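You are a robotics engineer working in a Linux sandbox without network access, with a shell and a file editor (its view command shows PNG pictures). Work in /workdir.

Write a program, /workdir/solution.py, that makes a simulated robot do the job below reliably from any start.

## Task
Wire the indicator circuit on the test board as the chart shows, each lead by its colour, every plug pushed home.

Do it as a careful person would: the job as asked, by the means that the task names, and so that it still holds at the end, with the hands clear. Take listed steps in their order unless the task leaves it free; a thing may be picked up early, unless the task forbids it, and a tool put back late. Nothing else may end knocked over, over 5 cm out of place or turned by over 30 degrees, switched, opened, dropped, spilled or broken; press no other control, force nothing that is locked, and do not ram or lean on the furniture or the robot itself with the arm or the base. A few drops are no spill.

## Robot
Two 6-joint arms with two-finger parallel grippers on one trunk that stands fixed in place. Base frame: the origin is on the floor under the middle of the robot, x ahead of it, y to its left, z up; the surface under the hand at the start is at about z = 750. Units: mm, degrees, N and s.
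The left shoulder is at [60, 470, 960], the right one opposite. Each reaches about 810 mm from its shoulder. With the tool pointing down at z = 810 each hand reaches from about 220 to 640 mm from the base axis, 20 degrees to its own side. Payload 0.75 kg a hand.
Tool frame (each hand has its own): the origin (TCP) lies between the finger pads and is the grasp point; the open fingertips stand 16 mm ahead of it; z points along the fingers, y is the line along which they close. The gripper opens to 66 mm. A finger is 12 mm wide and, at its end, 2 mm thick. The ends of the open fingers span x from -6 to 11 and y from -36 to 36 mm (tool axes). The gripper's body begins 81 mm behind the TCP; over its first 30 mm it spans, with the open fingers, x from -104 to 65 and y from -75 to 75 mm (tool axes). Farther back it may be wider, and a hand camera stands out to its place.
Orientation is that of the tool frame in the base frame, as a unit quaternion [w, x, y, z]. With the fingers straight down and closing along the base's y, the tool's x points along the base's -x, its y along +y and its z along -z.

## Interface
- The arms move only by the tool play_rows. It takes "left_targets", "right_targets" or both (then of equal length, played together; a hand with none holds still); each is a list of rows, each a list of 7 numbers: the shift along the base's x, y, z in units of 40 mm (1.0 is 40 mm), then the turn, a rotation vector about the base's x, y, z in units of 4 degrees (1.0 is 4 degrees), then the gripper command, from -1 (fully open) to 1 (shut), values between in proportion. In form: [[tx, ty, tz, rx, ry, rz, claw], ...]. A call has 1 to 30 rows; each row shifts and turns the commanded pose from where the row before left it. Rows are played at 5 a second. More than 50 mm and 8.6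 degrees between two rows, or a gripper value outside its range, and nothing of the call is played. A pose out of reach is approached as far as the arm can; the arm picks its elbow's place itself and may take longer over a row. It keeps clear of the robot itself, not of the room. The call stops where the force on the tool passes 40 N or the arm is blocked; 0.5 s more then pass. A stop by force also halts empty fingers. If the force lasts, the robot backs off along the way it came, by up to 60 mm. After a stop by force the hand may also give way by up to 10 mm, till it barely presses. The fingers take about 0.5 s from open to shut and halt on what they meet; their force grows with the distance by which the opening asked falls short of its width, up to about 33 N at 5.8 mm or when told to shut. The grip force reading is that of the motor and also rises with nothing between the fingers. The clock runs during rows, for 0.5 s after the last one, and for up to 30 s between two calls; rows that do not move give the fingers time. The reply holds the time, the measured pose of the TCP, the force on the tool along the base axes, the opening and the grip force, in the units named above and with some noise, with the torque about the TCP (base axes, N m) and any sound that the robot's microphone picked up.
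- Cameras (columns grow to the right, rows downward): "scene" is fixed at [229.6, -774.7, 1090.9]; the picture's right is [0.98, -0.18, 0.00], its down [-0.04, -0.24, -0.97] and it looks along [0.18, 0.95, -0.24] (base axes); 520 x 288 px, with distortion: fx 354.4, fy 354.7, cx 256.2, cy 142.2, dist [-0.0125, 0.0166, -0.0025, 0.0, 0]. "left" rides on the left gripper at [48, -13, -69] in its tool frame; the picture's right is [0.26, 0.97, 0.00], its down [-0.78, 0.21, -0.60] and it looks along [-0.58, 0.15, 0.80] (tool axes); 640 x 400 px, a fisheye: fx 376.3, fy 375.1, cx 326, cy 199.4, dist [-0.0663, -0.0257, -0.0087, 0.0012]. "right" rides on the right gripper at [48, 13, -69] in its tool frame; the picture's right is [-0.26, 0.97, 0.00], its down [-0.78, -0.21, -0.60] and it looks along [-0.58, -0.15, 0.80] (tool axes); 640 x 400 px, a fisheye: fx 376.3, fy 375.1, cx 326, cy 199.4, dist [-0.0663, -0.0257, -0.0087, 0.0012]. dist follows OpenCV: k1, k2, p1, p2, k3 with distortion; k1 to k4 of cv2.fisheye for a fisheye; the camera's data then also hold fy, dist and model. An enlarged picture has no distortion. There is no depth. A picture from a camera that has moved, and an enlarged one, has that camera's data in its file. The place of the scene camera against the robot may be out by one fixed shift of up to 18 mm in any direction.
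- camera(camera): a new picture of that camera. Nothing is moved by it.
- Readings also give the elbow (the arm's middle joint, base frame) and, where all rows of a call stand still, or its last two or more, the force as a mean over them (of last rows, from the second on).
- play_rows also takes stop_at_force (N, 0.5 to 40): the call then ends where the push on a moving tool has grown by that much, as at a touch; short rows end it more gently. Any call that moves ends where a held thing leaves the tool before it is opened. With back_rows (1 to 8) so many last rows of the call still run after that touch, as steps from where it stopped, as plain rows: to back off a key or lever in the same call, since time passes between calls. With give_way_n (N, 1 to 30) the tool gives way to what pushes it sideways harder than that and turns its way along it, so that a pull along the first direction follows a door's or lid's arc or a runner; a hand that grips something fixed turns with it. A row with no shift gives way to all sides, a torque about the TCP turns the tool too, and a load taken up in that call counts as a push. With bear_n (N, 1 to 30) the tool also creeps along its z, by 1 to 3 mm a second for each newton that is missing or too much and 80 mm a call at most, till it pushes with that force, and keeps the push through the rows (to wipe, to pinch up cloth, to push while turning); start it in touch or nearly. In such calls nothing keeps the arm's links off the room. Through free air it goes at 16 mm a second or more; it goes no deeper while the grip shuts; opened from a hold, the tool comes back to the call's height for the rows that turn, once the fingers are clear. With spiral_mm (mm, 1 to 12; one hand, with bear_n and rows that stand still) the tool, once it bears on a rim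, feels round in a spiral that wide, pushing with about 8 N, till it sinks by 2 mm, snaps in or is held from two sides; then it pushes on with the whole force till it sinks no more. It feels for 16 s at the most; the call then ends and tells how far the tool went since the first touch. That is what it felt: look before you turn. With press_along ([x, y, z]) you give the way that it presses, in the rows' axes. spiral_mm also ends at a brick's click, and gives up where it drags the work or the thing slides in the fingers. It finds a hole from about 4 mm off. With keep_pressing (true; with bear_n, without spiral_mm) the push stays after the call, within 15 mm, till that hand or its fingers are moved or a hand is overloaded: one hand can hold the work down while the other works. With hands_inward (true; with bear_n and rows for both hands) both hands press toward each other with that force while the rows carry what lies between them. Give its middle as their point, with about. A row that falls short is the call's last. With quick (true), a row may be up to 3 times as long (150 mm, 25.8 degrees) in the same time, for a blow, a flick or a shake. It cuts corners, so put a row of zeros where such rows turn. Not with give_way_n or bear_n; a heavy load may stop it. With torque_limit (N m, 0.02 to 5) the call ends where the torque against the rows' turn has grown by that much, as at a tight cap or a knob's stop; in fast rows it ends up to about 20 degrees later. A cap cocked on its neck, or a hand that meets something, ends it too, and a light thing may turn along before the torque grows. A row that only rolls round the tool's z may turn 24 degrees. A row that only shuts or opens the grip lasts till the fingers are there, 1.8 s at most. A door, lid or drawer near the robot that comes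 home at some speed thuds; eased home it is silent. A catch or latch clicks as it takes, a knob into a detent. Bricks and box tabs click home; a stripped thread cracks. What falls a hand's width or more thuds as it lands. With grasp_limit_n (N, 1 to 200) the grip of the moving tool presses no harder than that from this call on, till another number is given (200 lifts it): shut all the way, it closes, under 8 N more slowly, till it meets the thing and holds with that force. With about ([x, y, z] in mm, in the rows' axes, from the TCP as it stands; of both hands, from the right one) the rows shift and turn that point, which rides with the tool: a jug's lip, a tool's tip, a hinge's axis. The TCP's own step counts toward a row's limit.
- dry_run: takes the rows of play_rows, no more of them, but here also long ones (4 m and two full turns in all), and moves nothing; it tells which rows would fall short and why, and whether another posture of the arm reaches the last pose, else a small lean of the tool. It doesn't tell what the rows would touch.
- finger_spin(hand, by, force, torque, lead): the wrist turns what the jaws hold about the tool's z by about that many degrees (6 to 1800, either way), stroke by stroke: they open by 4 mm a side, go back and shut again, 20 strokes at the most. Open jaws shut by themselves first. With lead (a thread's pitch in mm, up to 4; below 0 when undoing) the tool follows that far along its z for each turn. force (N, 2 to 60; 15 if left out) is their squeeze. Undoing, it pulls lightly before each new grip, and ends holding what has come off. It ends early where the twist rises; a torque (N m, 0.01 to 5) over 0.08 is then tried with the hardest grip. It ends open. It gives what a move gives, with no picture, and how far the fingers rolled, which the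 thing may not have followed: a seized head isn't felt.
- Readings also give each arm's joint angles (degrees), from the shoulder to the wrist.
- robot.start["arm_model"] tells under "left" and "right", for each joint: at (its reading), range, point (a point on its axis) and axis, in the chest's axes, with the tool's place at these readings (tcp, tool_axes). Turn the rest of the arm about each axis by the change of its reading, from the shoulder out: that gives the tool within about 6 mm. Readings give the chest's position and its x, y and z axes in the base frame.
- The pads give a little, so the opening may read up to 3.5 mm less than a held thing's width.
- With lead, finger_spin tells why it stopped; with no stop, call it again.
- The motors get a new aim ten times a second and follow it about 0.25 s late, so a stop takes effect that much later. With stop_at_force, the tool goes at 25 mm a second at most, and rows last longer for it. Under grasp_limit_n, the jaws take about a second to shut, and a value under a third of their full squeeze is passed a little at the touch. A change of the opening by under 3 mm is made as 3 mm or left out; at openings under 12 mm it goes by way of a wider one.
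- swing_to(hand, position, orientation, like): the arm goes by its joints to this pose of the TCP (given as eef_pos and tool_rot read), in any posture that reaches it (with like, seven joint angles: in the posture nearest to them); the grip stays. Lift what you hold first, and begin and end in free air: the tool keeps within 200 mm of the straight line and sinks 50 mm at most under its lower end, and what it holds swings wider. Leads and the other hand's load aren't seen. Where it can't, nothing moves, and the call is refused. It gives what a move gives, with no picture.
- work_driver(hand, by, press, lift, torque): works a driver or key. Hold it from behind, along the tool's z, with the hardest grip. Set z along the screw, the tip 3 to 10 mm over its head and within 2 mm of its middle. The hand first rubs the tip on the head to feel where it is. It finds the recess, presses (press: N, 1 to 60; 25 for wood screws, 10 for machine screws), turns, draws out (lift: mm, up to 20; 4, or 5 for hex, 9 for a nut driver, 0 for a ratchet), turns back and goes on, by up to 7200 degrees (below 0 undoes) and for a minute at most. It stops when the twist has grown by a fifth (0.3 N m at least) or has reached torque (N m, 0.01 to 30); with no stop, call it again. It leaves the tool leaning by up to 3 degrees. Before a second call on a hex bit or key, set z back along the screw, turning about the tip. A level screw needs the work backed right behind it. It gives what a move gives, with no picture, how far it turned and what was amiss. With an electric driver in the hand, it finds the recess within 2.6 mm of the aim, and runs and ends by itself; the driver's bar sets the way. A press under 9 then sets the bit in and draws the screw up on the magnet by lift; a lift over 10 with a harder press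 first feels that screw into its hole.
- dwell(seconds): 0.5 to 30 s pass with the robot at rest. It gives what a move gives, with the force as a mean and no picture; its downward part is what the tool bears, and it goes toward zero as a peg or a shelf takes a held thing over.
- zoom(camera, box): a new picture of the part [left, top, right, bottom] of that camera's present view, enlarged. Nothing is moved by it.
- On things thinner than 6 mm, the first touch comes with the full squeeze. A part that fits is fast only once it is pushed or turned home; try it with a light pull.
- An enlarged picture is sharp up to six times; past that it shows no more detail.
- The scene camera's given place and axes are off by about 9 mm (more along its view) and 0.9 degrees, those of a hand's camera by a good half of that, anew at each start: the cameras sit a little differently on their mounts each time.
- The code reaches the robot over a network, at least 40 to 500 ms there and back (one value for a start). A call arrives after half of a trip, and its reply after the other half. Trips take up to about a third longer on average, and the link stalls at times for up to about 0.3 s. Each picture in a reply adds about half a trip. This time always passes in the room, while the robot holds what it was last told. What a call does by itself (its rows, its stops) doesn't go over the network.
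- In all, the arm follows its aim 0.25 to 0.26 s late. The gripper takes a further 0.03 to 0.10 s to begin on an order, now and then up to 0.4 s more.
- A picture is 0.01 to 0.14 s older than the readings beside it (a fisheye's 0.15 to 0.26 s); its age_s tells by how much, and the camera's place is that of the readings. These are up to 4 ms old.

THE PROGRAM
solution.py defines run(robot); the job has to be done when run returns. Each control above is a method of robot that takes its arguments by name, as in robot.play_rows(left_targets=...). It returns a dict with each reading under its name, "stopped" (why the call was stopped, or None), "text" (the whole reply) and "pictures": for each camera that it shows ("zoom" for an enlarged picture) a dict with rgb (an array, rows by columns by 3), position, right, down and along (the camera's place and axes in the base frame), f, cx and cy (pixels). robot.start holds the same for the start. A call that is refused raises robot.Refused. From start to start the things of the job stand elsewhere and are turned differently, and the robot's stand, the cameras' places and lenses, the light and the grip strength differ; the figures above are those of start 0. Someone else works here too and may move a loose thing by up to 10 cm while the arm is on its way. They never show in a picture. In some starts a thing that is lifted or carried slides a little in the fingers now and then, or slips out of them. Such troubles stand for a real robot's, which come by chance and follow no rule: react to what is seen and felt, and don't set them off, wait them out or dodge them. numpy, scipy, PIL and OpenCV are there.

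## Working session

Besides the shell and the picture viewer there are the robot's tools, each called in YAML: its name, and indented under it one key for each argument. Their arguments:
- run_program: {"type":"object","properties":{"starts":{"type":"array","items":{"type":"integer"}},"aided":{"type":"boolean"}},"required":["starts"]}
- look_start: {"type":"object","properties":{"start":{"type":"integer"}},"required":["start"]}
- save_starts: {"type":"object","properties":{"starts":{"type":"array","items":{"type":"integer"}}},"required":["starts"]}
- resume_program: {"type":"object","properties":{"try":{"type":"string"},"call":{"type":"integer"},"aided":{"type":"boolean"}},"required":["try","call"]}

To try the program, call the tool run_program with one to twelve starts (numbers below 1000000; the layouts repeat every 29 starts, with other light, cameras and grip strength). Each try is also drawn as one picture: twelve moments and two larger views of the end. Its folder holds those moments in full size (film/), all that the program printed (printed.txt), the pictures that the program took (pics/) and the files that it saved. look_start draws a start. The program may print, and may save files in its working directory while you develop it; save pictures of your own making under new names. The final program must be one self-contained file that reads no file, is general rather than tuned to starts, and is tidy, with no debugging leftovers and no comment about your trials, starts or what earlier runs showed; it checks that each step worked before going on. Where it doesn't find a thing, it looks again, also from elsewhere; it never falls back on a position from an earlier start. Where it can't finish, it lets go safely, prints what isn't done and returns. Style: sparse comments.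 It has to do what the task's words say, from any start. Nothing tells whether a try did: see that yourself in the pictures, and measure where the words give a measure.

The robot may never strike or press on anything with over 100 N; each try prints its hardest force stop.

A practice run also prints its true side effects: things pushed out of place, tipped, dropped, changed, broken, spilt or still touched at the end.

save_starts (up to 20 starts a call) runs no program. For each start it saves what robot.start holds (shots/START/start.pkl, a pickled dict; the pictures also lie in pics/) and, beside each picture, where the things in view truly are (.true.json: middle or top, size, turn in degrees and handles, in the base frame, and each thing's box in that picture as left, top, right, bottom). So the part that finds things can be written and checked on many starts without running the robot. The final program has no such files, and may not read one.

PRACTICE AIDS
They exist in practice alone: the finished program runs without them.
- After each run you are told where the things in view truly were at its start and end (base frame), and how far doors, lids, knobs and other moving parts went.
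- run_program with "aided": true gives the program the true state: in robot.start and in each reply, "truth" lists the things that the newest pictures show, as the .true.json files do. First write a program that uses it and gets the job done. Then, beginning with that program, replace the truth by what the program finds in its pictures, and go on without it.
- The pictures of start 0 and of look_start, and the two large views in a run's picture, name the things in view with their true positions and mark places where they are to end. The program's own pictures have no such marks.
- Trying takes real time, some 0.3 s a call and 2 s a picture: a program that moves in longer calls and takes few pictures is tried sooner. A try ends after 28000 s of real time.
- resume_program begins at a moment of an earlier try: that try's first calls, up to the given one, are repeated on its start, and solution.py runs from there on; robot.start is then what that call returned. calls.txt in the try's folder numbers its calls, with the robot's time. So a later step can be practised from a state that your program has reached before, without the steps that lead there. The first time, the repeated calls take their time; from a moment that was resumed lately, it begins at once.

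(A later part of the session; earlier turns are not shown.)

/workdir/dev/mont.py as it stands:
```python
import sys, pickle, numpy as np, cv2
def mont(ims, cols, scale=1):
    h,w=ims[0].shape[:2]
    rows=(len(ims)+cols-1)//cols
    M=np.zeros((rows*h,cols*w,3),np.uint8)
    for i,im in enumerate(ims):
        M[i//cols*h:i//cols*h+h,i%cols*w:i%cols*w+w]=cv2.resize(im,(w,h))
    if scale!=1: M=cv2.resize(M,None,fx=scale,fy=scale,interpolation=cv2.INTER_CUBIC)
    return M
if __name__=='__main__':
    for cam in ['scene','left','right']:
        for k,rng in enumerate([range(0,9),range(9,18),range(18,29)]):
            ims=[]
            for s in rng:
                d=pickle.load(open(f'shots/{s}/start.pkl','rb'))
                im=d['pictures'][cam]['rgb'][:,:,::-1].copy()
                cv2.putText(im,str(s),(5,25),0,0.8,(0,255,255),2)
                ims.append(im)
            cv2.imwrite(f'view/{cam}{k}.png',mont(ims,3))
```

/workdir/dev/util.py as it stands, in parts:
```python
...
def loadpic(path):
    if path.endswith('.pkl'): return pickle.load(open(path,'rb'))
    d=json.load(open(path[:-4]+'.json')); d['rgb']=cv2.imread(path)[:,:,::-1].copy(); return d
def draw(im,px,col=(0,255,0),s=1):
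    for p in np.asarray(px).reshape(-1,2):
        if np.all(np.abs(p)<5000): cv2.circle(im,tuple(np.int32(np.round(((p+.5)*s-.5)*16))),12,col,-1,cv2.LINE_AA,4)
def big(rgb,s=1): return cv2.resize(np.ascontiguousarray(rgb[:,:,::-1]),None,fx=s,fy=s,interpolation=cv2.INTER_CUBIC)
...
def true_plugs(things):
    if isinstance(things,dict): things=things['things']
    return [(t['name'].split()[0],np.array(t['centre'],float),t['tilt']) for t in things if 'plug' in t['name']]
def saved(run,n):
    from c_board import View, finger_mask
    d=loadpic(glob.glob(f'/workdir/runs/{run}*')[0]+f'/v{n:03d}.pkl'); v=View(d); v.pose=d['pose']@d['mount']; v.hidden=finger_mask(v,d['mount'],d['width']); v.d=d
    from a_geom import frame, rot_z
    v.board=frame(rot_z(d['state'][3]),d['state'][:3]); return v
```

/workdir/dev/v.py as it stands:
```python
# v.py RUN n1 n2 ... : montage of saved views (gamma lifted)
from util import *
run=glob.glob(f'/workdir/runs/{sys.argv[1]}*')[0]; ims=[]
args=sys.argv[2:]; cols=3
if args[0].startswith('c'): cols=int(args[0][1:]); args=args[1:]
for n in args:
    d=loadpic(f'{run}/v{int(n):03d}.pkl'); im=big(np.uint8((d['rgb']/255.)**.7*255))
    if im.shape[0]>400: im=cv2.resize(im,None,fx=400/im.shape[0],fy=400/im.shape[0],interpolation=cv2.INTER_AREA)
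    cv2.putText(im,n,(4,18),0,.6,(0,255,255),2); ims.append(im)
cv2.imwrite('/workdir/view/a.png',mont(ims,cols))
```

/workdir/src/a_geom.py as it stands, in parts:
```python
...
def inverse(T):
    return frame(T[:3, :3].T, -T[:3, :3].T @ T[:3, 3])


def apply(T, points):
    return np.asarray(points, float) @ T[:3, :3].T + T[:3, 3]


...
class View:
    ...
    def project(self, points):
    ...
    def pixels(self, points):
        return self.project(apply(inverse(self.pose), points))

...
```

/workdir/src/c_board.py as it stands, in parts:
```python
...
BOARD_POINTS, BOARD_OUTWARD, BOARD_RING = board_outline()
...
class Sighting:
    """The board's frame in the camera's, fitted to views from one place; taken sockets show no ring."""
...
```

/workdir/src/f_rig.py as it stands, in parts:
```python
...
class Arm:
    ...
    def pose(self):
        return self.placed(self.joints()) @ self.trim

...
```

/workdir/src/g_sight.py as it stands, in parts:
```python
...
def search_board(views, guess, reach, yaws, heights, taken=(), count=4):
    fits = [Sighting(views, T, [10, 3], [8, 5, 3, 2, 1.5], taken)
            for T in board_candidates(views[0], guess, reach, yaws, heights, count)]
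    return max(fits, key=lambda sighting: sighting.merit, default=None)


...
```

```bash
cd /workdir && ls runs | tail -5; ls runs/024_start0 | head -30; cat runs/024_start0/log.txt | cut -c1-200 | head -150
```

```text
021_start0
022_start0
022_start2
023_start0
024_start0
calls.txt
ctx.pkl
film
film.png
log.txt
pics
printed.txt
solution.py
v001.pkl
v002.pkl
v003.pkl
v004.pkl
v005.pkl
v006.pkl
v007.pkl
v008.pkl
v009.pkl
v010.pkl
v011.pkl
v012.pkl
v013.pkl
v014.pkl
v015.pkl
v016.pkl
v017.pkl
v018.pkl
v019.pkl
v020.pkl
v021.pkl
v022.pkl
== blue [446. -92. 754.] -80 2 left 38 8.2 26
seen [448.09 -93.81 756.43] [ 0.15 -0.98 -0.14] 0.95 (array([440., -95., 756.]), 90)
close [447.36 -92.72 757.02] [ 0.17 -0.99 -0.  ] 0.88
close [447.1  -93.13 756.36] [ 0.17 -0.99  0.01] 1.0
down [ 0.03 -1.34  2.93] [-7.8, 9.8, 6.7]
held 10.9 [-0.55  0.38 11.38] 52.7 0.79
16 c46 tip [-5.5 -1.2 24.5] mid [-4.3 -1. ] load [-1.   0.5 12.4] 53.7 0.74 280/347 ([517, 49, 843], 2)
18 c49 tip [ 2.5  2.5 20.1] mid [2.5 2.4] load [-1.   0.6 12.4] 53.9 0.67 227/293 ([524, 52, 838], 1)
20 c52 tip [2.2 1.9 9.2] mid [2.  1.6] load [-0.9  0.4 12.3] 53.9 0.77 266/356 ([524, 52, 827], 1)
22 c60 tip [-0.1 -0.1  1.4] mid [-0.7 -0. ] load [-0.7  0.3 11.6] 53.2 0.91 308/385 ([522, 50, 819], 1)
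24 c69 tip [ 1.2 -0.2 -3.2] mid [-0.2 -0.2] load [-0.8  0.3 11.9] 52.3 0.9 308/386 ([522, 50, 815], 2)
F12 [0.6 0.6] 26 c72 tip [ 0.4 -0.1 -7.6] mid [-0.6  0.1] load [-0.8  0.3 11.8] 52.2 0.89 296/381 ([522, 50, 810], 2)
F15 [ 2.2 -0. ] 28 c75 tip [ 2.5 -0.2 -8.6] mid [-1.   0.3] load [-0.7  0.3 11.4] 47.2 0.69 294/379 ([522, 50, 809], 2)
F18 [ 4.5 -1. ] 30 c78 tip [ 2.7 -0.2 -9.7] mid [-1.4  0.3] load [ 0.1  0.2 11.4] 45.7 0.78 289/375 ([522, 50, 808], 2)
F18 [ 7.5 -1.7] 32 c81 tip [  4.4  -0.2 -13.7] mid [-0.9  0.4] load [-0.2  0.2 11.8] 43.2 0.82 249/352 ([522, 50, 804], 2)
F18 [ 7.8 -2.3] 34 c84 tip [  5.1  -0.2 -13.7] mid [-0.3  0.2] load [-0.5  0.3 12. ] 43.4 0.84 241/352 ([523, 50, 804], 1)
== relay blue [386. 255. 755.] 136 left 20 [300. -60. 756.] -155 90
seen [385.12 256.17 755.95] [-0.73  0.68  0.07] 0.94 (array([377., 257., 756.]), 90)
close [384.87 256.74 756.94] [-0.72  0.69  0.  ] 0.8
close [384.92 256.31 756.48] [-0.72  0.69 -0.  ] 0.8
down [0.59 0.3  1.05] [-2.6, 2.3, 12.5]
held 11.0 [ 1.31  0.05 10.35] 71.4 0.81
== blue [298. -61. 754.] -133 7 right 30 2.6 119
seen [298.93 -58.73 757.31] [-0.67 -0.74  0.  ] 0.81 (array([290., -61., 756.]), 90)
close [298.61 -58.92 756.62] [-0.68 -0.74 -0.01] 0.88
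close [298.62 -58.69 756.59] [-0.68 -0.74 -0.01] 0.88
down [-0.02  0.93  2.53] [-3.8, -8.2, 18.3]
held 11.0 [ 2.56 -0.16 12.56] 67.1 0.6
46 c147 tip [ 6.2  7.  37.8] mid [4.3 7. ] load [ 1.5 -0.2 12.2] 64.8 0.75 None ([527, -215, 856], 5)
48 c150 tip [-2.9 -0.8 15.1] mid [-2.2 -1.1] load [ 3.   0.  11.6] 66.8 0.6 156/194 ([523, -223, 834], 1)
50 c153 tip [-1.2 -0.7  7.9] mid [-0.2 -0.5] load [ 3.4  0.1 11. ] 68.7 0.55 222/274 ([525, -222, 827], 3)
52 c160 tip [-0.9  0.5  0.4] mid [1.7 0.7] load [ 1.9  0.  11.3] 72.5 0.77 259/299 ([526, -222, 818], 3)
54 c166 tip [1.  0.2 1. ] mid [2.7 0.3] load [ 2.2  0.1 11. ] 71.1 0.76 252/295 ([527, -222, 819], 3)
56 c177 tip [ 3.3  1.7 -0.9] mid [5.4 1.8] load [ 2.2 -0.2 12.6] 69.6 0.82 216/287 ([528, -222, 818], 1)
58 c181 tip [ 4.   1.3 -1.2] mid [4.6 1.4] load [ 2.7 -0.1 12.2] 66.9 0.79 224/286 ([528, -222, 818], 1)
F8 [0. 0.] 60 c184 tip [ 3.5  0.1 -0.5] mid [ 2.5 -0.1] load [ 2.1 -0.1 12.5] 62.5 0.8 237/290 ([527, -222, 818], 3)
F8 [0. 0.] 62 c187 tip [ 3.  -0.2 -0.5] mid [ 2.1 -0.5] load [ 1.9 -0.2 12.6] 62.4 0.76 233/293 ([526, -222, 818], 4)
rim [ 2.37  0.06 -0.  ]
64 c191 tip [-6.6 -5.7  6. ] mid [-6.4 -5.7] load [ 1.  -0.3 12.9] 61.2 0.76 265/302 ([516, -228, 824], 1)
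66 c194 tip [ 2.6  3.4 14.2] mid [3.3 3.3] load [ 0.4 -0.5 14.4] 62.4 0.82 217/248 ([524, -219, 832], 1)
68 c197 tip [ 4.4 -0.9  9.9] mid [ 4.1 -0.9] load [ 0.4 -0.4 14.5] 61.9 0.86 229/269 ([525, -223, 828], 3)
70 c206 tip [2.1 0.2 1.8] mid [1.3 0.1] load [ 0.4 -0.4 14.4] 61.3 0.88 260/316 ([523, -222, 819], 2)
72 c212 tip [ 3.  -0.2 -0.6] mid [ 1.2 -0.3] load [ 0.3 -0.4 14.4] 59.7 0.82 249/307 ([523, -222, 817], 3)
F8 [0. 0.] 74 c215 tip [ 3.2  0.3 -3.3] mid [0.9 0.1] load [ 0.  -0.4 14.8] 57.9 0.81 239/303 ([522, -222, 814], 2)
F12 [ 4.5 -0. ] 76 c218 tip [ 4.1  0.6 -6.8] mid [1.4 0.1] load [ 0.  -0.4 14.8] 57.4 0.81 261/297 ([522, -222, 811], 2)
F15 [ 6.1 -0. ] 78 c221 tip [ 2.8  0.2 -8.4] mid [ 0.6 -0.2] load [ 0.1 -0.4 14.7] 58.5 0.76 249/296 ([522, -222, 809], 3)
F18 [9.  0.8] 80 c224 tip [ 3.3  0.2 -9.5] mid [ 0.9 -0.2] load [ 0.  -0.5 14.9] 58.2 0.74 241/293 ([522, -222, 808], 2)
F18 [9.  1.2] 82 c227 tip [  1.3   0.  -13.8] mid [0.4 0.1] load [ 0.1 -0.5 14.8] 61.0 0.88 210/291 ([523, -222, 804], 1)
F18 [9.  0.8] 84 c230 tip [  2.9   0.1 -14.2] mid [1.1 0.1] load [ 0.2 -0.5 15. ] 59.8 0.78 206/289 ([523, -222, 804], 0)
F18 [9.  0.6] 86 c233 tip [  2.5   0.  -14.6] mid [0.6 0.1] load [ 0.8 -0.4 14.8] 59.4 0.74 204/287 ([523, -222, 804], 0)
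== red [ 359. -197.  746.] -91 4 right 38 0.4 236
seen [ 361.14 -196.01  750.28] [-0.03 -1.   -0.03] 0.98 (array([ 354., -197.,  756.]), 90)
close [ 360.06 -194.61  753.79] [-0.04 -1.    0.  ] 0.92
close [ 360.11 -194.78  753.97] [-0.04 -1.    0.01] 0.96
down [0.25 0.23 4.63] [-5.5, -7.5, 9.4]
held 11.0 [-0.27 -0.54 14.25] 53.3 0.95
92 c257 tip [-3.2  5.5 31.2] mid [-3.2  5.7] load [-0.  -0.4 13.5] 54.2 0.88 244/288 ([518, -57, 849], 1)
94 c260 tip [-0.7  1.4 16.2] mid [-1.1  1.1] load [ 0.2 -0.3 13. ] 53.4 0.91 314/360 ([521, -61, 834], 1)
96 c263 tip [-1.3  0.4  7.1] mid [-1.5  0.4] load [ 0.3 -0.2 12.9] 53.2 0.76 341/382 ([521, -62, 825], 0)
98 c269 tip [0.5 0.1 1.2] mid [0.2 0.1] load [ 0.4 -0.3 12.9] 52.8 0.88 351/393 ([522, -62, 819], 1)
100 c275 tip [ 1.4  0.5 -1.7] mid [0.7 0.3] load [ 0.2 -0.3 13. ] 52.2 0.81 342/389 ([523, -62, 816], 1)
F8 [0. 0.] 102 c278 tip [ 1.1  0.3 -4.5] mid [ 0.3 -0.3] load [ 0.3 -0.1 12.8] 51.1 0.76 341/383 ([523, -62, 813], 1)
F12 [-0.8  0.9] 104 c281 tip [-0.3  0.3 -8.6] mid [-0.3 -0.5] load [ 0.3 -0.2 12.9] 52.7 0.8 331/384 ([522, -63, 809], 2)
F15 [0.3 2. ] 106 c284 tip [ 0.1  0.3 -9.4] mid [ 0.  -0.4] load [-0.  -0.3 13.3] 52.5 0.77 319/380 ([522, -63, 808], 3)
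F18 [0.1 2.5] 108 c287 tip [ 0.5  0.3 -9.8] mid [ 0.1 -0.6] load [-0.1 -0.4 13.4] 52.1 0.82 321/377 ([522, -63, 808], 3)
F18 [-0.3  3.4] 110 c290 tip [  2.2   0.4 -13.8] mid [-0.1 -0.4] load [ 0.2 -0.3 13.4] 47.7 0.86 282/361 ([522, -63, 804], 3)
F18 [0.1 3.6] 112 c293 tip [  2.5   0.5 -13.8] mid [-0.2 -0.3] load [ 0.2 -0.3 13.3] 47.1 0.86 281/360 ([522, -63, 804], 3)
== red [375. 160. 752.] 127 0 left 34 1.4 300
seen [374.21 159.77 754.77] [-0.6   0.8   0.07] 1.0 (array([365., 160., 756.]), 90)
close [374.92 160.23 755.14] [-0.6   0.8  -0.01] 1.0
close [375.18 160.07 755.56] [-0.59  0.8  -0.05] 1.0
down [-0.77  0.91  2.88] [-3.2, 4.0, 20.5]
held 11.0 [ 0.93  0.42 13.62] 57.2 0.96
119 c327 tip [ 0.3 -8.8 36. ] mid [-0.6 -9.1] load [ 1.2  0.4 13.3] 56.6 0.89 None ([522, 153, 855], 1)
121 c330 tip [ 1.  -1.4 17.8] mid [ 1.1 -1.4] load [ 1.1  0.5 13.6] 57.4 0.74 147/192 ([522, 160, 836], 0)
123 c333 tip [1.  4.  8.1] mid [1.1 3.9] load [ 1.1  0.4 13.4] 57.5 0.9 181/232 ([523, 166, 826], 0)
125 c341 tip [-0.9  0.1  0.3] mid [-1.1  0.3] load [ 2.4  0.2 13.1] 57.1 0.66 205/271 ([522, 163, 819], 1)
127 c345 tip [-0.2 -0.4  2.6] mid [-0.3 -0. ] load [ 1.5  0.2 12.3] 57.8 0.74 206/266 ([523, 162, 820], 1)
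129 c352 tip [-0.3 -0.4 -1.9] mid [-0.5  0.2] load [ 1.3  0.2 12.9] 58.0 0.92 206/275 ([523, 162, 816], 1)
F8 [0. 0.] 131 c355 tip [-1.  -0.1 -4. ] mid [-0.8  0.4] load [ 1.3  0.2 13. ] 58.3 0.9 209/281 ([523, 162, 814], 1)
F12 [ 2.3 -1.1] 133 c358 tip [ 0.1 -0.2 -7.8] mid [-0.9  0.4] load [ 1.3  0.2 12.7] 55.7 0.93 192/275 ([523, 162, 810], 1)
F15 [ 4.5 -1.9] 135 c361 tip [ 1.4 -0.5 -9.7] mid [-0.2  0.3] load [ 0.9  0.2 13.5] 54.5 0.92 187/268 ([523, 163, 808], 1)
F18 [ 3.7 -2.4] 137 c364 tip [ -0.3   0.3 -13.4] mid [-2.1  0.8] load [ 1.4  0.3 12.7] 53.6 0.9 161/258 ([523, 162, 804], 1)
F18 [ 9. -4.] 139 c367 tip [ -0.7   0.4 -13.3] mid [-2.5  0.7] load [ 1.3  0.3 12.7] 54.4 0.89 161/259 ([523, 162, 804], 1)
== green [ 312. -166.  749.] -94 3 left 38 0.4 370
seen [ 316.87 -165.76  755.71] [-0.08 -1.    0.01] 0.99 (array([ 308., -167.,  756.]), 90)
close [ 317.12 -165.22  756.41] [-0.08 -1.    0.01] 0.98
close [ 316.99 -166.04  757.05] [-0.08 -1.    0.01] 1.0
down [ 1.07 -1.21  2.96] [-0.2, 2.2, 7.0]
held 10.9 [-0.85  0.26 10.52] 51.6 0.79
145 c394 tip [-0.4  3.1 26.1] mid [1.  3.4] load [-1.5  0.4 12. ] 53.3 0.9 192/246 ([523, 5, 844], 2)
147 c397 tip [ 4.2  1.5 22.2] mid [3.6 1.7] load [-1.2  0.3 11.3] 52.6 0.91 186/238 ([526, 4, 840], 2)
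149 c400 tip [0.1 0.8 7.2] mid [0.4 0.8] load [-1.4  0.3 11.9] 52.9 0.84 262/325 ([522, 3, 825], 0)
151 c411 tip [1.1 0.2 2.7] mid [0.7 0.1] load [-1.5  0.4 11.9] 51.5 0.89 277/338 ([522, 2, 821], 0)
153 c422 tip [0.1 0.9 1.2] mid [-0.3  0.7] load [-1.3  0.4 11.5] 51.3 0.91 281/344 ([522, 3, 819], 0)
155 c429 tip [ 0.6 -0.3  1.3] mid [ 0.1 -0.5] load [-1.4  0.4 11.7] 51.5 0.9 280/343 ([522, 2, 819], 0)
157 c436 tip [ 2.6 -0.7 -1.6] mid [ 1.2 -0.7] load [-1.4  0.3 11.7] 49.8 0.87 273/340 ([523, 1, 816], 1)
F8 [0. 0.] 159 c439 tip [ 1.4  0.1 -5.4] mid [0.6 0.2] load [-0.4  0.3 11.8] 50.6 0.67 274/336 ([523, 2, 814], 1)
F12 [-1.9 -0.7] 161 c442 tip [ 2.2 -0.2 -8.7] mid [0.8 0.5] load [-1.5  0.3 11.8] 49.0 0.88 264/320 ([522, 3, 809], 2)
F15 [-3.8 -1.9] 163 c445 tip [ 2.4 -0.4 -9.5] mid [0.9 0.5] load [-1.5  0.3 11.9] 48.8 0.87 259/319 ([522, 3, 809], 3)
F18 [-5.5 -2.8] 165 c448 tip [  3.7  -0.3 -10.9] mid [0.9 0.4] load [-0.7  0.3 12.6] 45.8 0.64 259/317 ([522, 3, 808], 3)
F18 [-6.5 -3. ] 167 c451 tip [ 6.5 -0.7 -9.7] mid [1.  0.3] load [-1.5  0.3 12.3] 40.1 0.85 258/317 ([522, 3, 808], 3)
F18 [-7.6 -3.1] 169 c454 tip [ 7.2 -0.8 -9.5] mid [0.8 0.3] load [-1.5  0.3 12.3] 38.0 0.81 260/318 ([522, 3, 808], 4)
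F18 [-7.6 -3. ] 171 c457 tip [ 8.  -0.7 -9.4] mid [1.  0.3] load [-1.8  0.4 12.5] 36.8 0.85 259/320 ([522, 3, 808], 4)
F18 [-9.  -2.5] 173 c460 tip [ 9.5 -0.6 -8.8] mid [0.5 0.5] load [-1.4  0.3 12.1] 32.2 0.83 256/320 ([522, 3, 808], 4)
F18 [-9.  -2.6] 175 c463 tip [12.1 -0.3 -8.3] mid [0.1 0.6] load [-0.7  0.5 12.3] 25.8 0.67 260/321 ([522, 3, 808], 4)
F18 [-9.  -3.1] 177 c466 tip [10.6 -0.1 -8. ] mid [-0.4  0.6] load [-1.   0.4 11.4] 28.1 0.81 262/320 ([522, 3, 808], 4)
F18 [-1.2 -4.7] 179 c469 tip [10.6 -0.3 -8. ] mid [-0.5  0.5] load [-0.9  0.4 11.3] 28.1 0.82 258/318 ([522, 3, 808], 4)
F18 [ 4.6 -5.5] 181 c472 tip [11.  -0.4 -7.9] mid [-0.2  0.3] load [-1.1  0.4 11.4] 28.3 0.77 255/316 ([522, 2, 808], 3)
F18 [ 7.7 -5.4] 183 c475 tip [ 10.5  -0.2 -12.6] mid [0.2 0.3] load [-1.1  0.5 11.4] 30.1 0.74 213/284 ([522, 2, 804], 2)
F18 [ 4.6 -4.8] 185 c478 tip [ 10.8  -0.4 -12.5] mid [0.3 0.2] load [-1.2  0.4 11.4] 29.9 0.74 214/284 ([522, 2, 804], 2)
== green [347. 192. 754.] 142 1 left 38 0.2 484
seen [343.53 189.73 755.69] [-0.79  0.6   0.16] 1.0 (array([334., 190., 756.]), 90)
close [342.88 189.89 754.73] [-0.79  0.6   0.12] 0.26
close [343.45 191.44 754.39] [-0.79  0.61  0.1 ] 0.26
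down [ 0.9  -0.26  2.95] [-2.2, 2.2, 10.5]
held 10.9 [ 2.2  -0.02 11.31] 54.3 0.16
!! the grip on a green plug failed
```

View /workdir/start0/pics/000_scene.png

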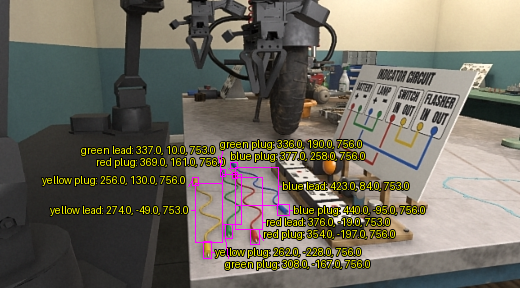

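```bash
cd /workdir/dev && python3 v.py 024 c3 187 188 189 190 191 185 && ls ../runs/024_start0/v19*; tail -3 ../runs/024_start0/calls.txt
```

```text
500 639.2 s play_rows
501 640.8 s play_rows
502 640.9 s zoomTraceback (most recent call last):
  File "/workdir/dev/v.py", line 7, in <module>
    d=loadpic(f'{run}/v{int(n):03d}.pkl'); im=big(np.uint8((d['rgb']/255.)**.7*255))
  File "/workdir/dev/util.py", line 7, in loadpic
    if path.endswith('.pkl'): return pickle.load(open(path,'rb'))
                                                 ~~~~^^^^^^^^^^^
FileNotFoundError: [Errno 2] No such file or directory: '/workdir/runs/024_start0/v191.pkl'
```

View /workdir/view/a.png

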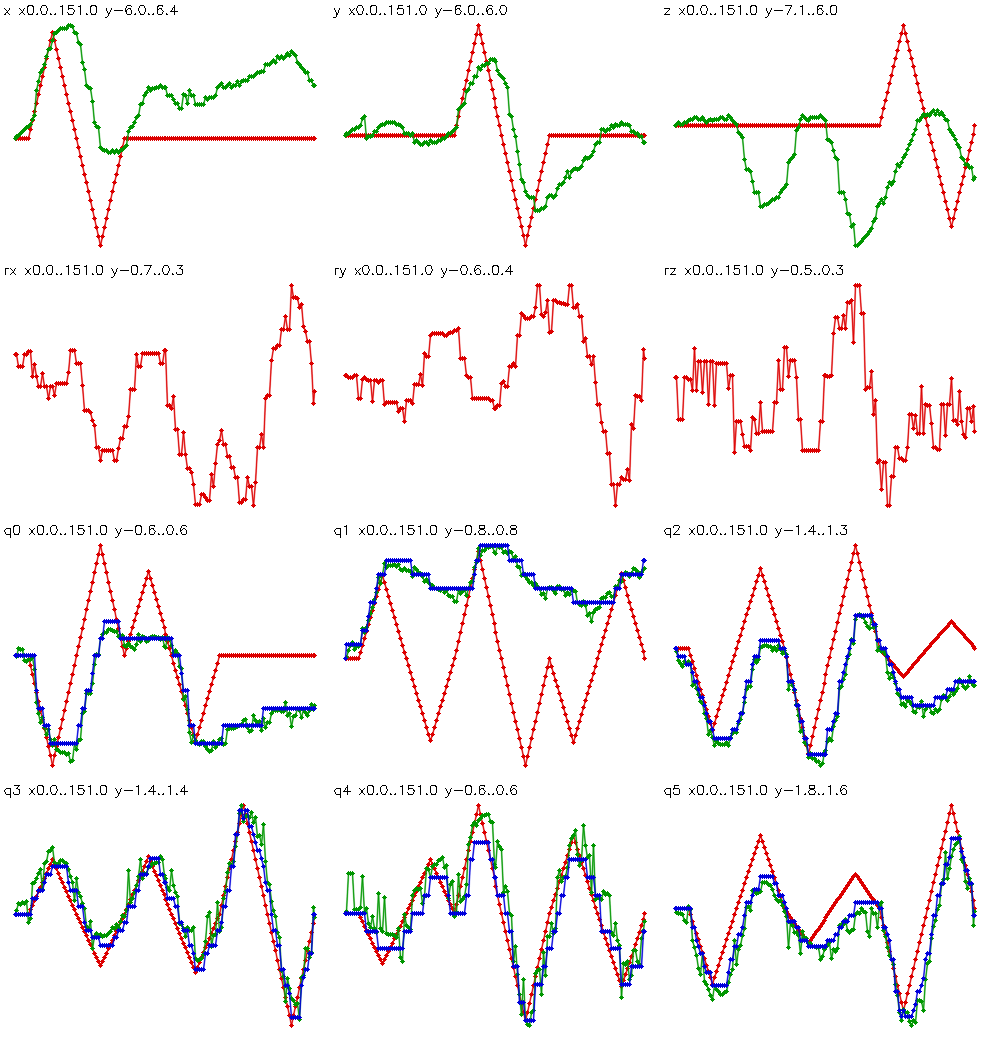

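```bash
cd /workdir/dev && python3 v.py 024 c3 187 188 189 190 184 185
```

```text
(no output)
```

View /workdir/view/a.png

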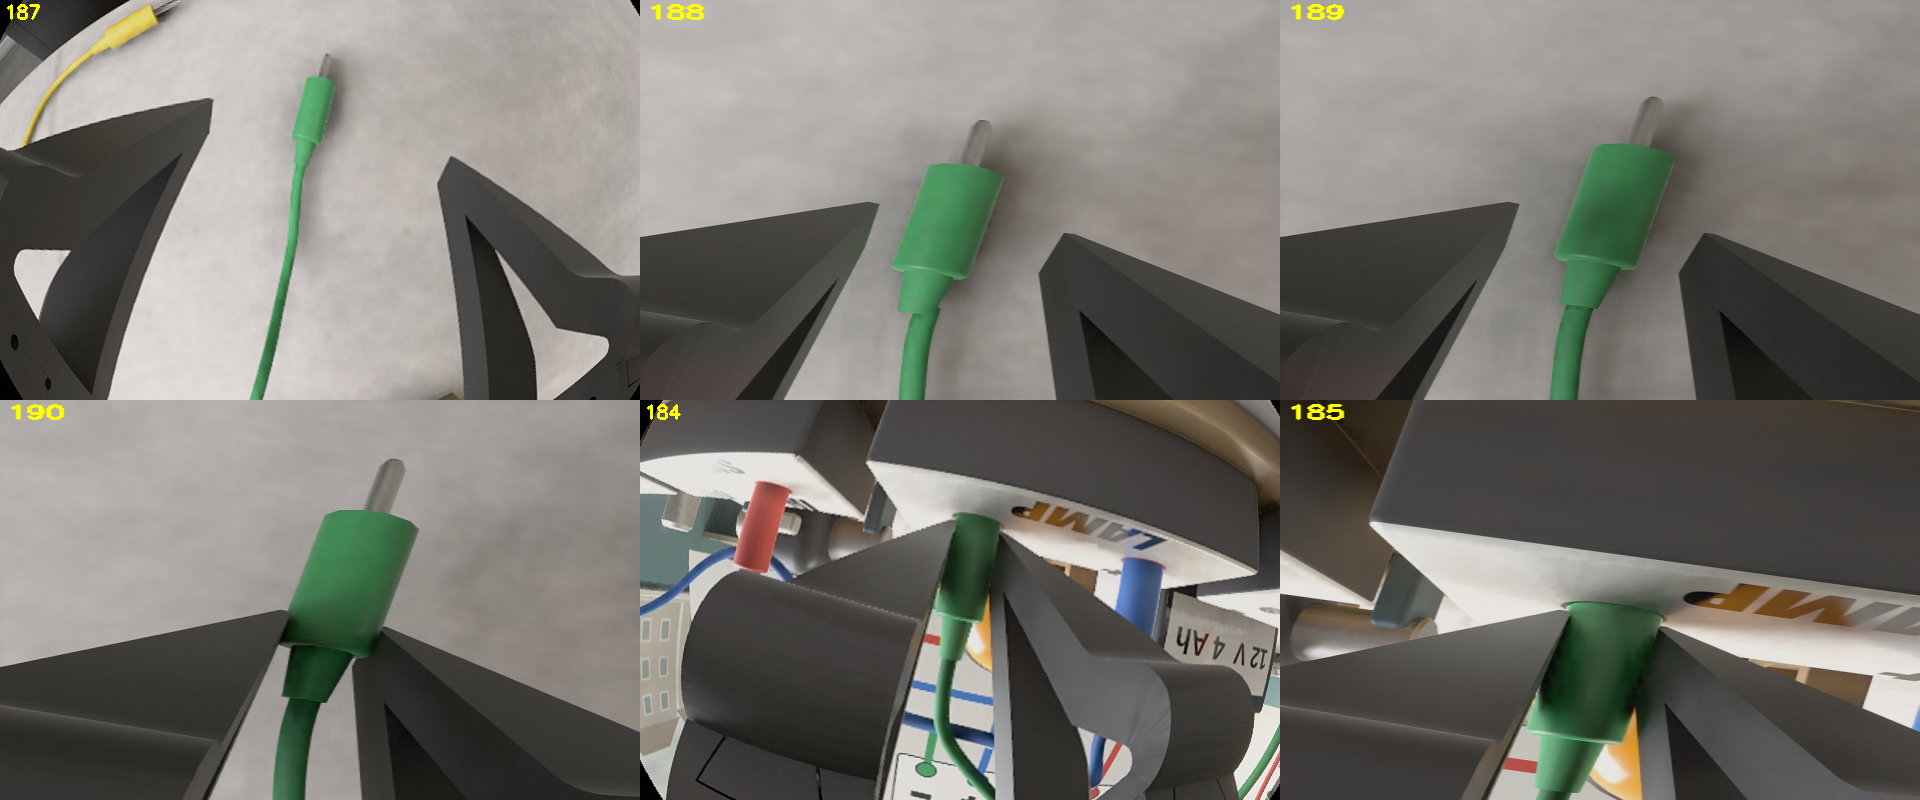

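```bash
cd /workdir/dev && python3 - <<'E'
from util import *
from d_plug import *
for n in (186,187,188,189,190,140,141,142,143):
    v=saved('024',n)
    print(n, v.rgb.shape, v.d['pose'][:3,3].round(1), [(c,p.tolist(),t) for c,p,t in true_plugs(v.d['truth']) if c=='green'])
E
python3 v.py 024 c4 140 141 142 143 187 188 189 190
```

```text
186 (400, 640, 3) [392.4 231.9 968.5] [('green', [336.0, 192.0, 756.0], 90), ('green', [522.0, 2.0, 804.0], 2)]
187 (400, 640, 3) [375.6 174.8 816.4] [('green', [334.0, 190.0, 756.0], 90), ('green', [523.0, 2.0, 804.0], 2)]
188 (640, 640, 3) [349.6 185.2 787.7] [('green', [324.0, 200.0, 756.0], 90), ('green', [523.0, 2.0, 804.0], 1)]
189 (640, 640, 3) [350.3 183.8 778.6] [('green', [324.0, 200.0, 756.0], 90), ('green', [523.0, 2.0, 804.0], 1)]
190 (640, 640, 3) [349.  183.1 792.5] [('green', [321.0, 199.0, 785.0], 90), ('green', [523.0, 2.0, 804.0], 1)]
140 (400, 640, 3) [ 302.6 -136.8  814.1] [('green', [336.0, 190.0, 756.0], 90), ('green', [308.0, -167.0, 756.0], 90)]
141 (640, 640, 3) [ 316.8 -156.1  788. ] [('green', [336.0, 190.0, 756.0], 90), ('green', [308.0, -167.0, 756.0], 90)]
142 (640, 640, 3) [ 318.5 -158.4  779.5] [('green', [336.0, 190.0, 756.0], 90), ('green', [308.0, -167.0, 756.0], 90)]
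143 (640, 640, 3) [ 313.9 -156.6  786.1] [('green', [336.0, 190.0, 756.0], 90), ('green', [304.0, -165.0, 776.0], 90)]
```

View /workdir/view/a.png

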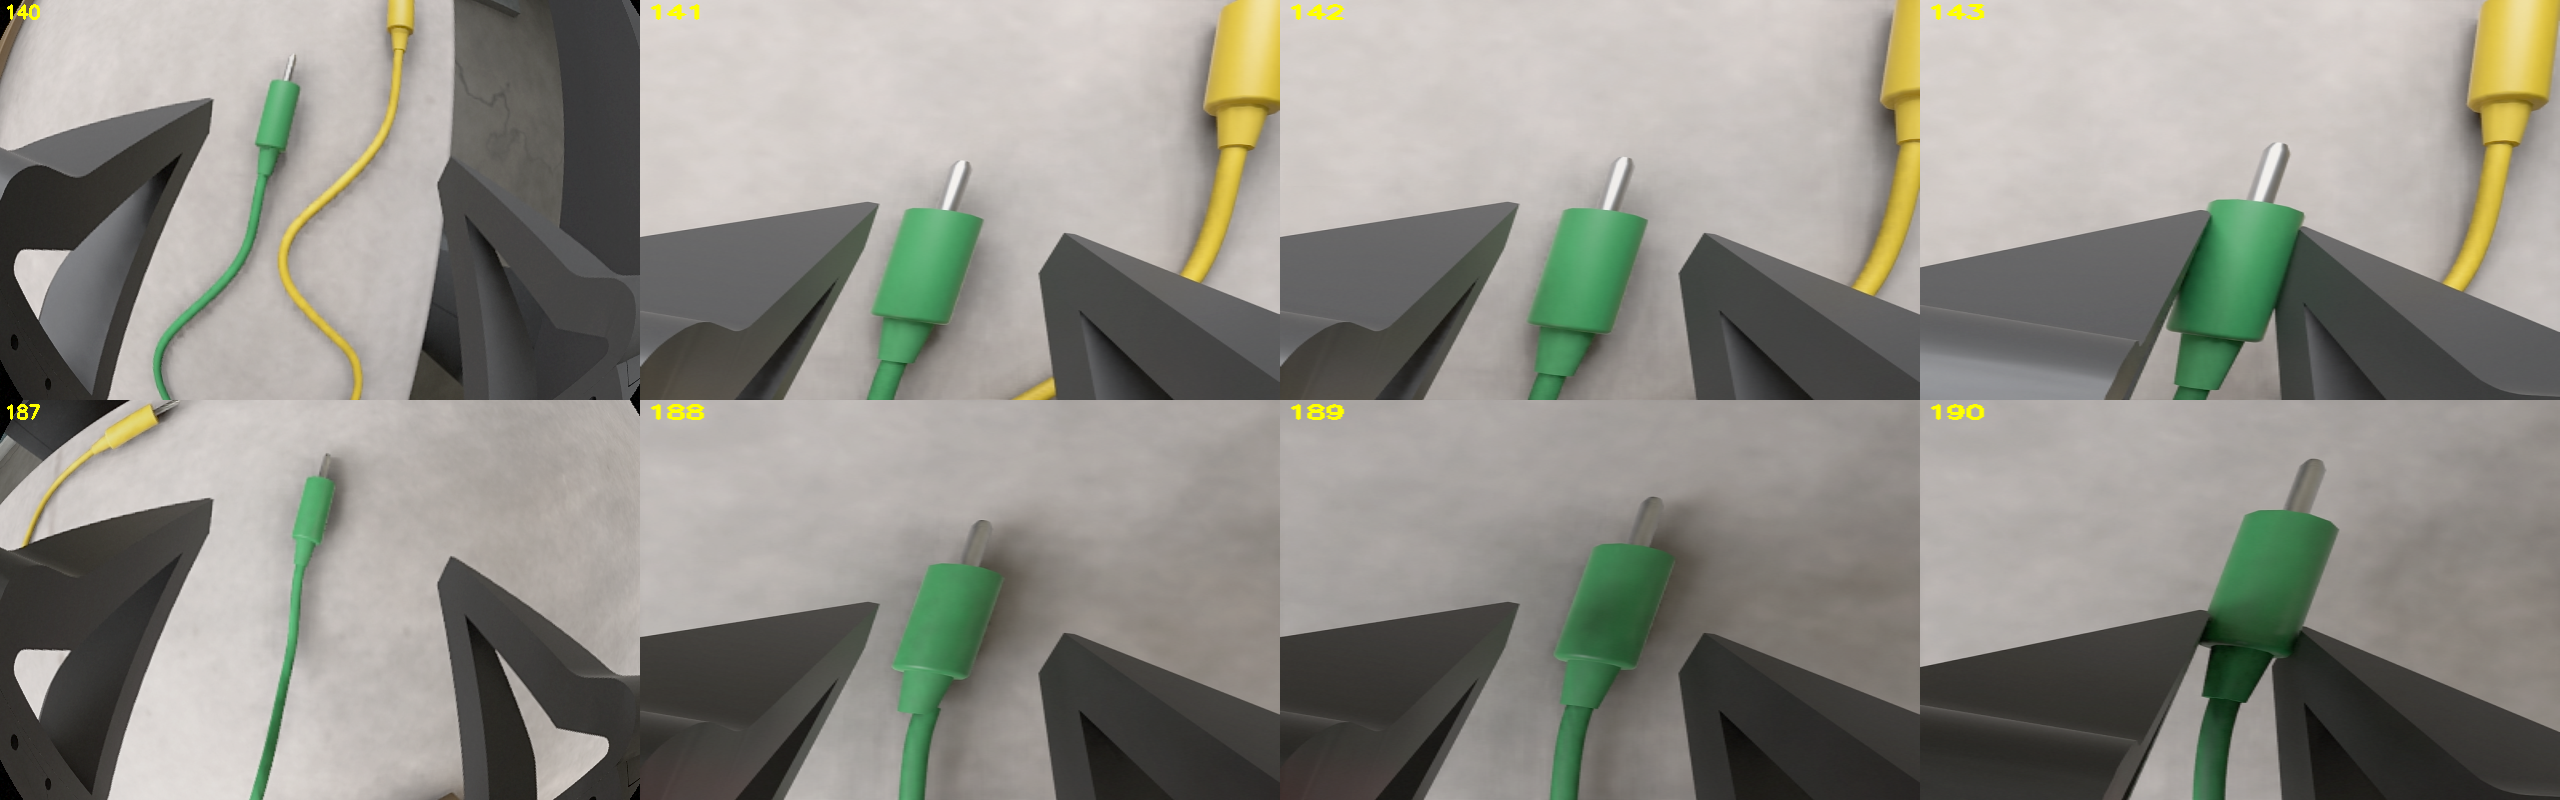

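View /workdir/runs/024_start0/film.png

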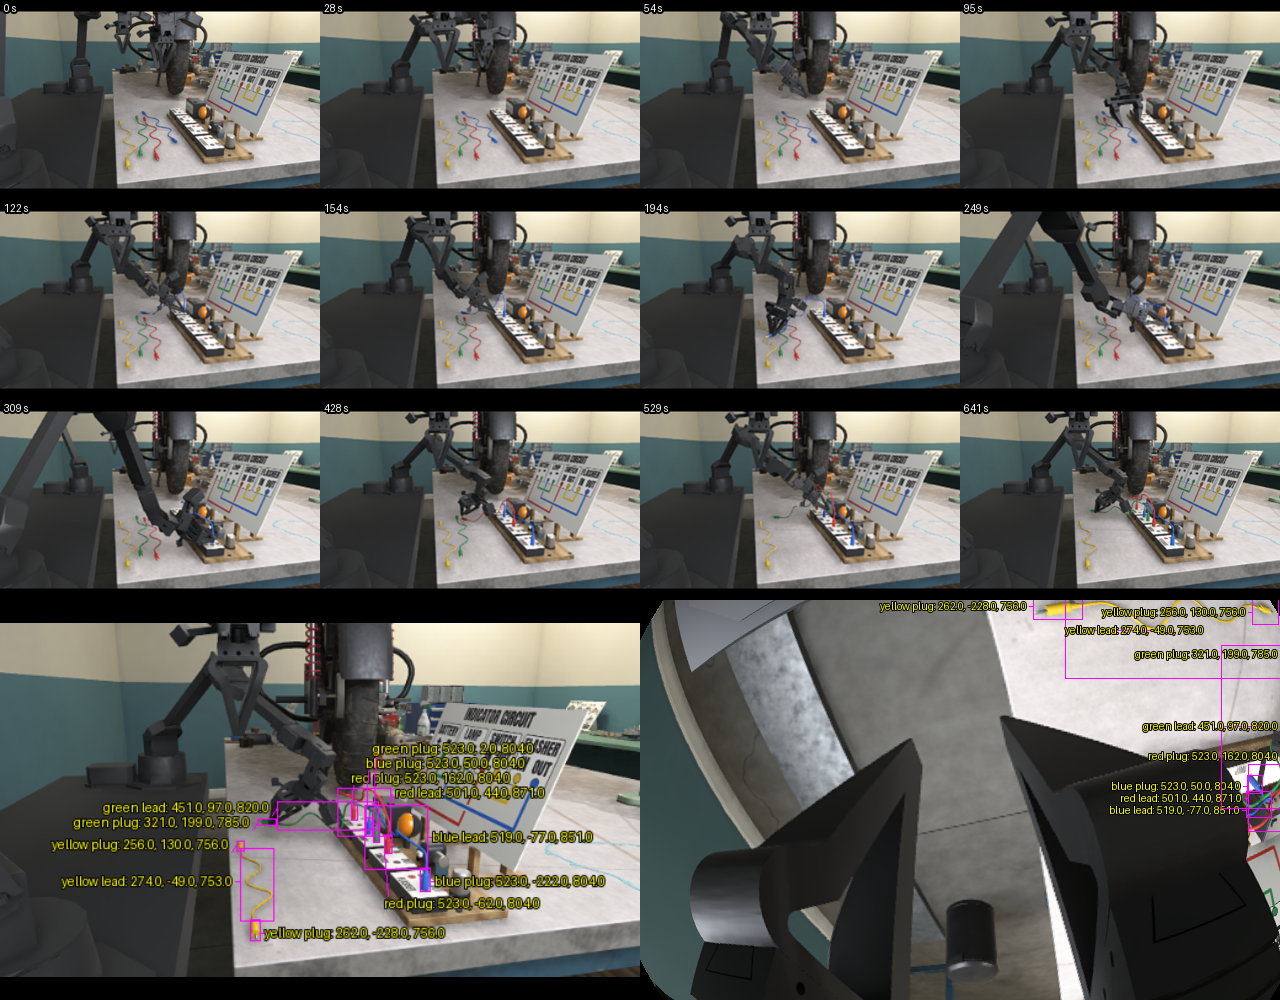

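```bash
cd /workdir/dev && python3 - <<'E'
from util import *
d=loadpic('/workdir/runs/024_start0/v184.pkl')
t=d['truth']; print(type(t), t.keys() if isinstance(t,dict) else len(t))
for x in (t['things'] if isinstance(t,dict) else t): print(x)
E
ls ../runs/024_start0/film; du -sh ../runs; df -h /workdir | tail -1
```

```text
<class 'list'> 12
{'name': 'red lead', 'centre': [521.0, 57.0, 884.0], 'corners': [[523.0, 163.0, 832.0], [523.0, -62.0, 832.0], [523.0, -62.0, 837.0], [525.0, 162.0, 851.0]], 'top_z': 917.0}
{'name': 'red plug', 'centre': [523.0, 162.0, 804.0], 'size': [12.0, 12.0, 50.0], 'yaw': 54.0, 'tilt': 0, 'foot_top_z': [779.0, 829.0]}
{'name': 'red plug', 'centre': [523.0, -62.0, 804.0], 'size': [12.0, 12.0, 50.0], 'yaw': 15.0, 'tilt': 0, 'foot_top_z': [779.0, 829.0]}
{'name': 'yellow lead', 'centre': [274.0, -49.0, 753.0], 'corners': [[256.0, 107.0, 756.0], [262.0, -205.0, 756.0], [262.0, -205.0, 756.0], [256.0, 107.0, 756.0]], 'top_z': 756.0}
{'name': 'yellow plug', 'centre': [256.0, 130.0, 756.0], 'size': [12.0, 12.0, 50.0], 'yaw': 8.0, 'tilt': 90, 'foot_top_z': [750.0, 762.0]}
{'name': 'yellow plug', 'centre': [262.0, -228.0, 756.0], 'size': [12.0, 12.0, 50.0], 'yaw': -7.0, 'tilt': 90, 'foot_top_z': [750.0, 762.0]}
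{'name': 'blue lead', 'centre': [526.0, -79.0, 841.0], 'corners': [[517.0, 49.0, 856.0], [523.0, -221.0, 832.0], [523.0, -221.0, 827.0], [525.0, 51.0, 851.0]], 'top_z': 856.0}
{'name': 'blue plug', 'centre': [523.0, -222.0, 804.0], 'size': [12.0, 12.0, 50.0], 'yaw': 90.0, 'tilt': 1, 'foot_top_z': [779.0, 829.0]}
{'name': 'blue plug', 'centre': [523.0, 50.0, 804.0], 'size': [12.0, 12.0, 50.0], 'yaw': -3.0, 'tilt': 1, 'foot_top_z': [779.0, 829.0]}
{'name': 'green lead', 'centre': [461.0, 99.0, 821.0], 'corners': [[354.0, 178.0, 756.0], [521.0, 3.0, 832.0], [522.0, 3.0, 827.0], [354.0, 178.0, 756.0]], 'top_z': 880.0}
{'name': 'green plug', 'centre': [336.0, 192.0, 756.0], 'size': [12.0, 12.0, 50.0], 'yaw': 53.0, 'tilt': 90, 'foot_top_z': [748.0, 765.0]}
{'name': 'green plug', 'centre': [522.0, 2.0, 804.0], 'size': [12.0, 12.0, 50.0], 'yaw': -5.0, 'tilt': 2, 'foot_top_z': [779.0, 829.0]}
00_0s.png
01_28s.png
02_54s.png
03_95s.png
04_122s.png
05_154s.png
06_194s.png
07_249s.png
08_309s.png
09_428s.png
10_529s.png
11_641s.png
995M	../runs
/dev/vda        252G  2.5G   79G   4% /
```

```bash
cd /workdir/dev && cat > t_sight.py <<'E'
from util import *
from g_sight import *
import time
ims=[]
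for n in (45,118,47,120):
    vs=[saved('024',n),saved('024',n+1)]; B=vs[0].board; taken=list(vs[0].d['seated'])
    t=time.time(); s=Sighting(vs,B,(4,1.5),[7,5,3,2,1.5,1.2],taken); t1=time.time()-t
    o=search_board(vs,B,(22,22),(-4,0,4),(-12,-6,0,6,12),taken,2)
    print(n,round(t1,2),round(time.time()-t,2),[(round(x.matched),round(x.expected),(inverse(B)@vs[0].pose@x.frame)[:3,3].round(1)) for x in (s,o) if x])
    im=big(np.uint8((vs[0].rgb/255.)**.7*255)); draw(im,vs[0].pixels(apply(B,BOARD_POINTS)),(0,0,255)); draw(im,vs[0].project(apply(s.frame,BOARD_POINTS)),(0,255,0))
    if o: draw(im,vs[0].project(apply(o.frame,BOARD_POINTS)),(255,0,0))
    ims.append(im)
cv2.imwrite('/workdir/view/a.png',mont(ims,2))
E
python3 t_sight.py
```

```text
45 0.06 0.25 [(0, 3, array([0., 0., 0.])), (27, 83, array([ 21.8, -14.1,  -0.2]))]
118 0.06 0.24 [(38, 45, array([-0.6, -0.3, -0.3])), (39, 84, array([15.7, 12.5, -9.2]))]
47 0.06 0.24 [(156, 194, array([ 1., -0., -1.])), (123, 193, array([ 0.7, -0.9, -0.9]))]
120 0.06 0.24 [(147, 192, array([-0.1, -0.1, -0. ])), (147, 192, array([ 0. , -0.1, -0.1]))]
```

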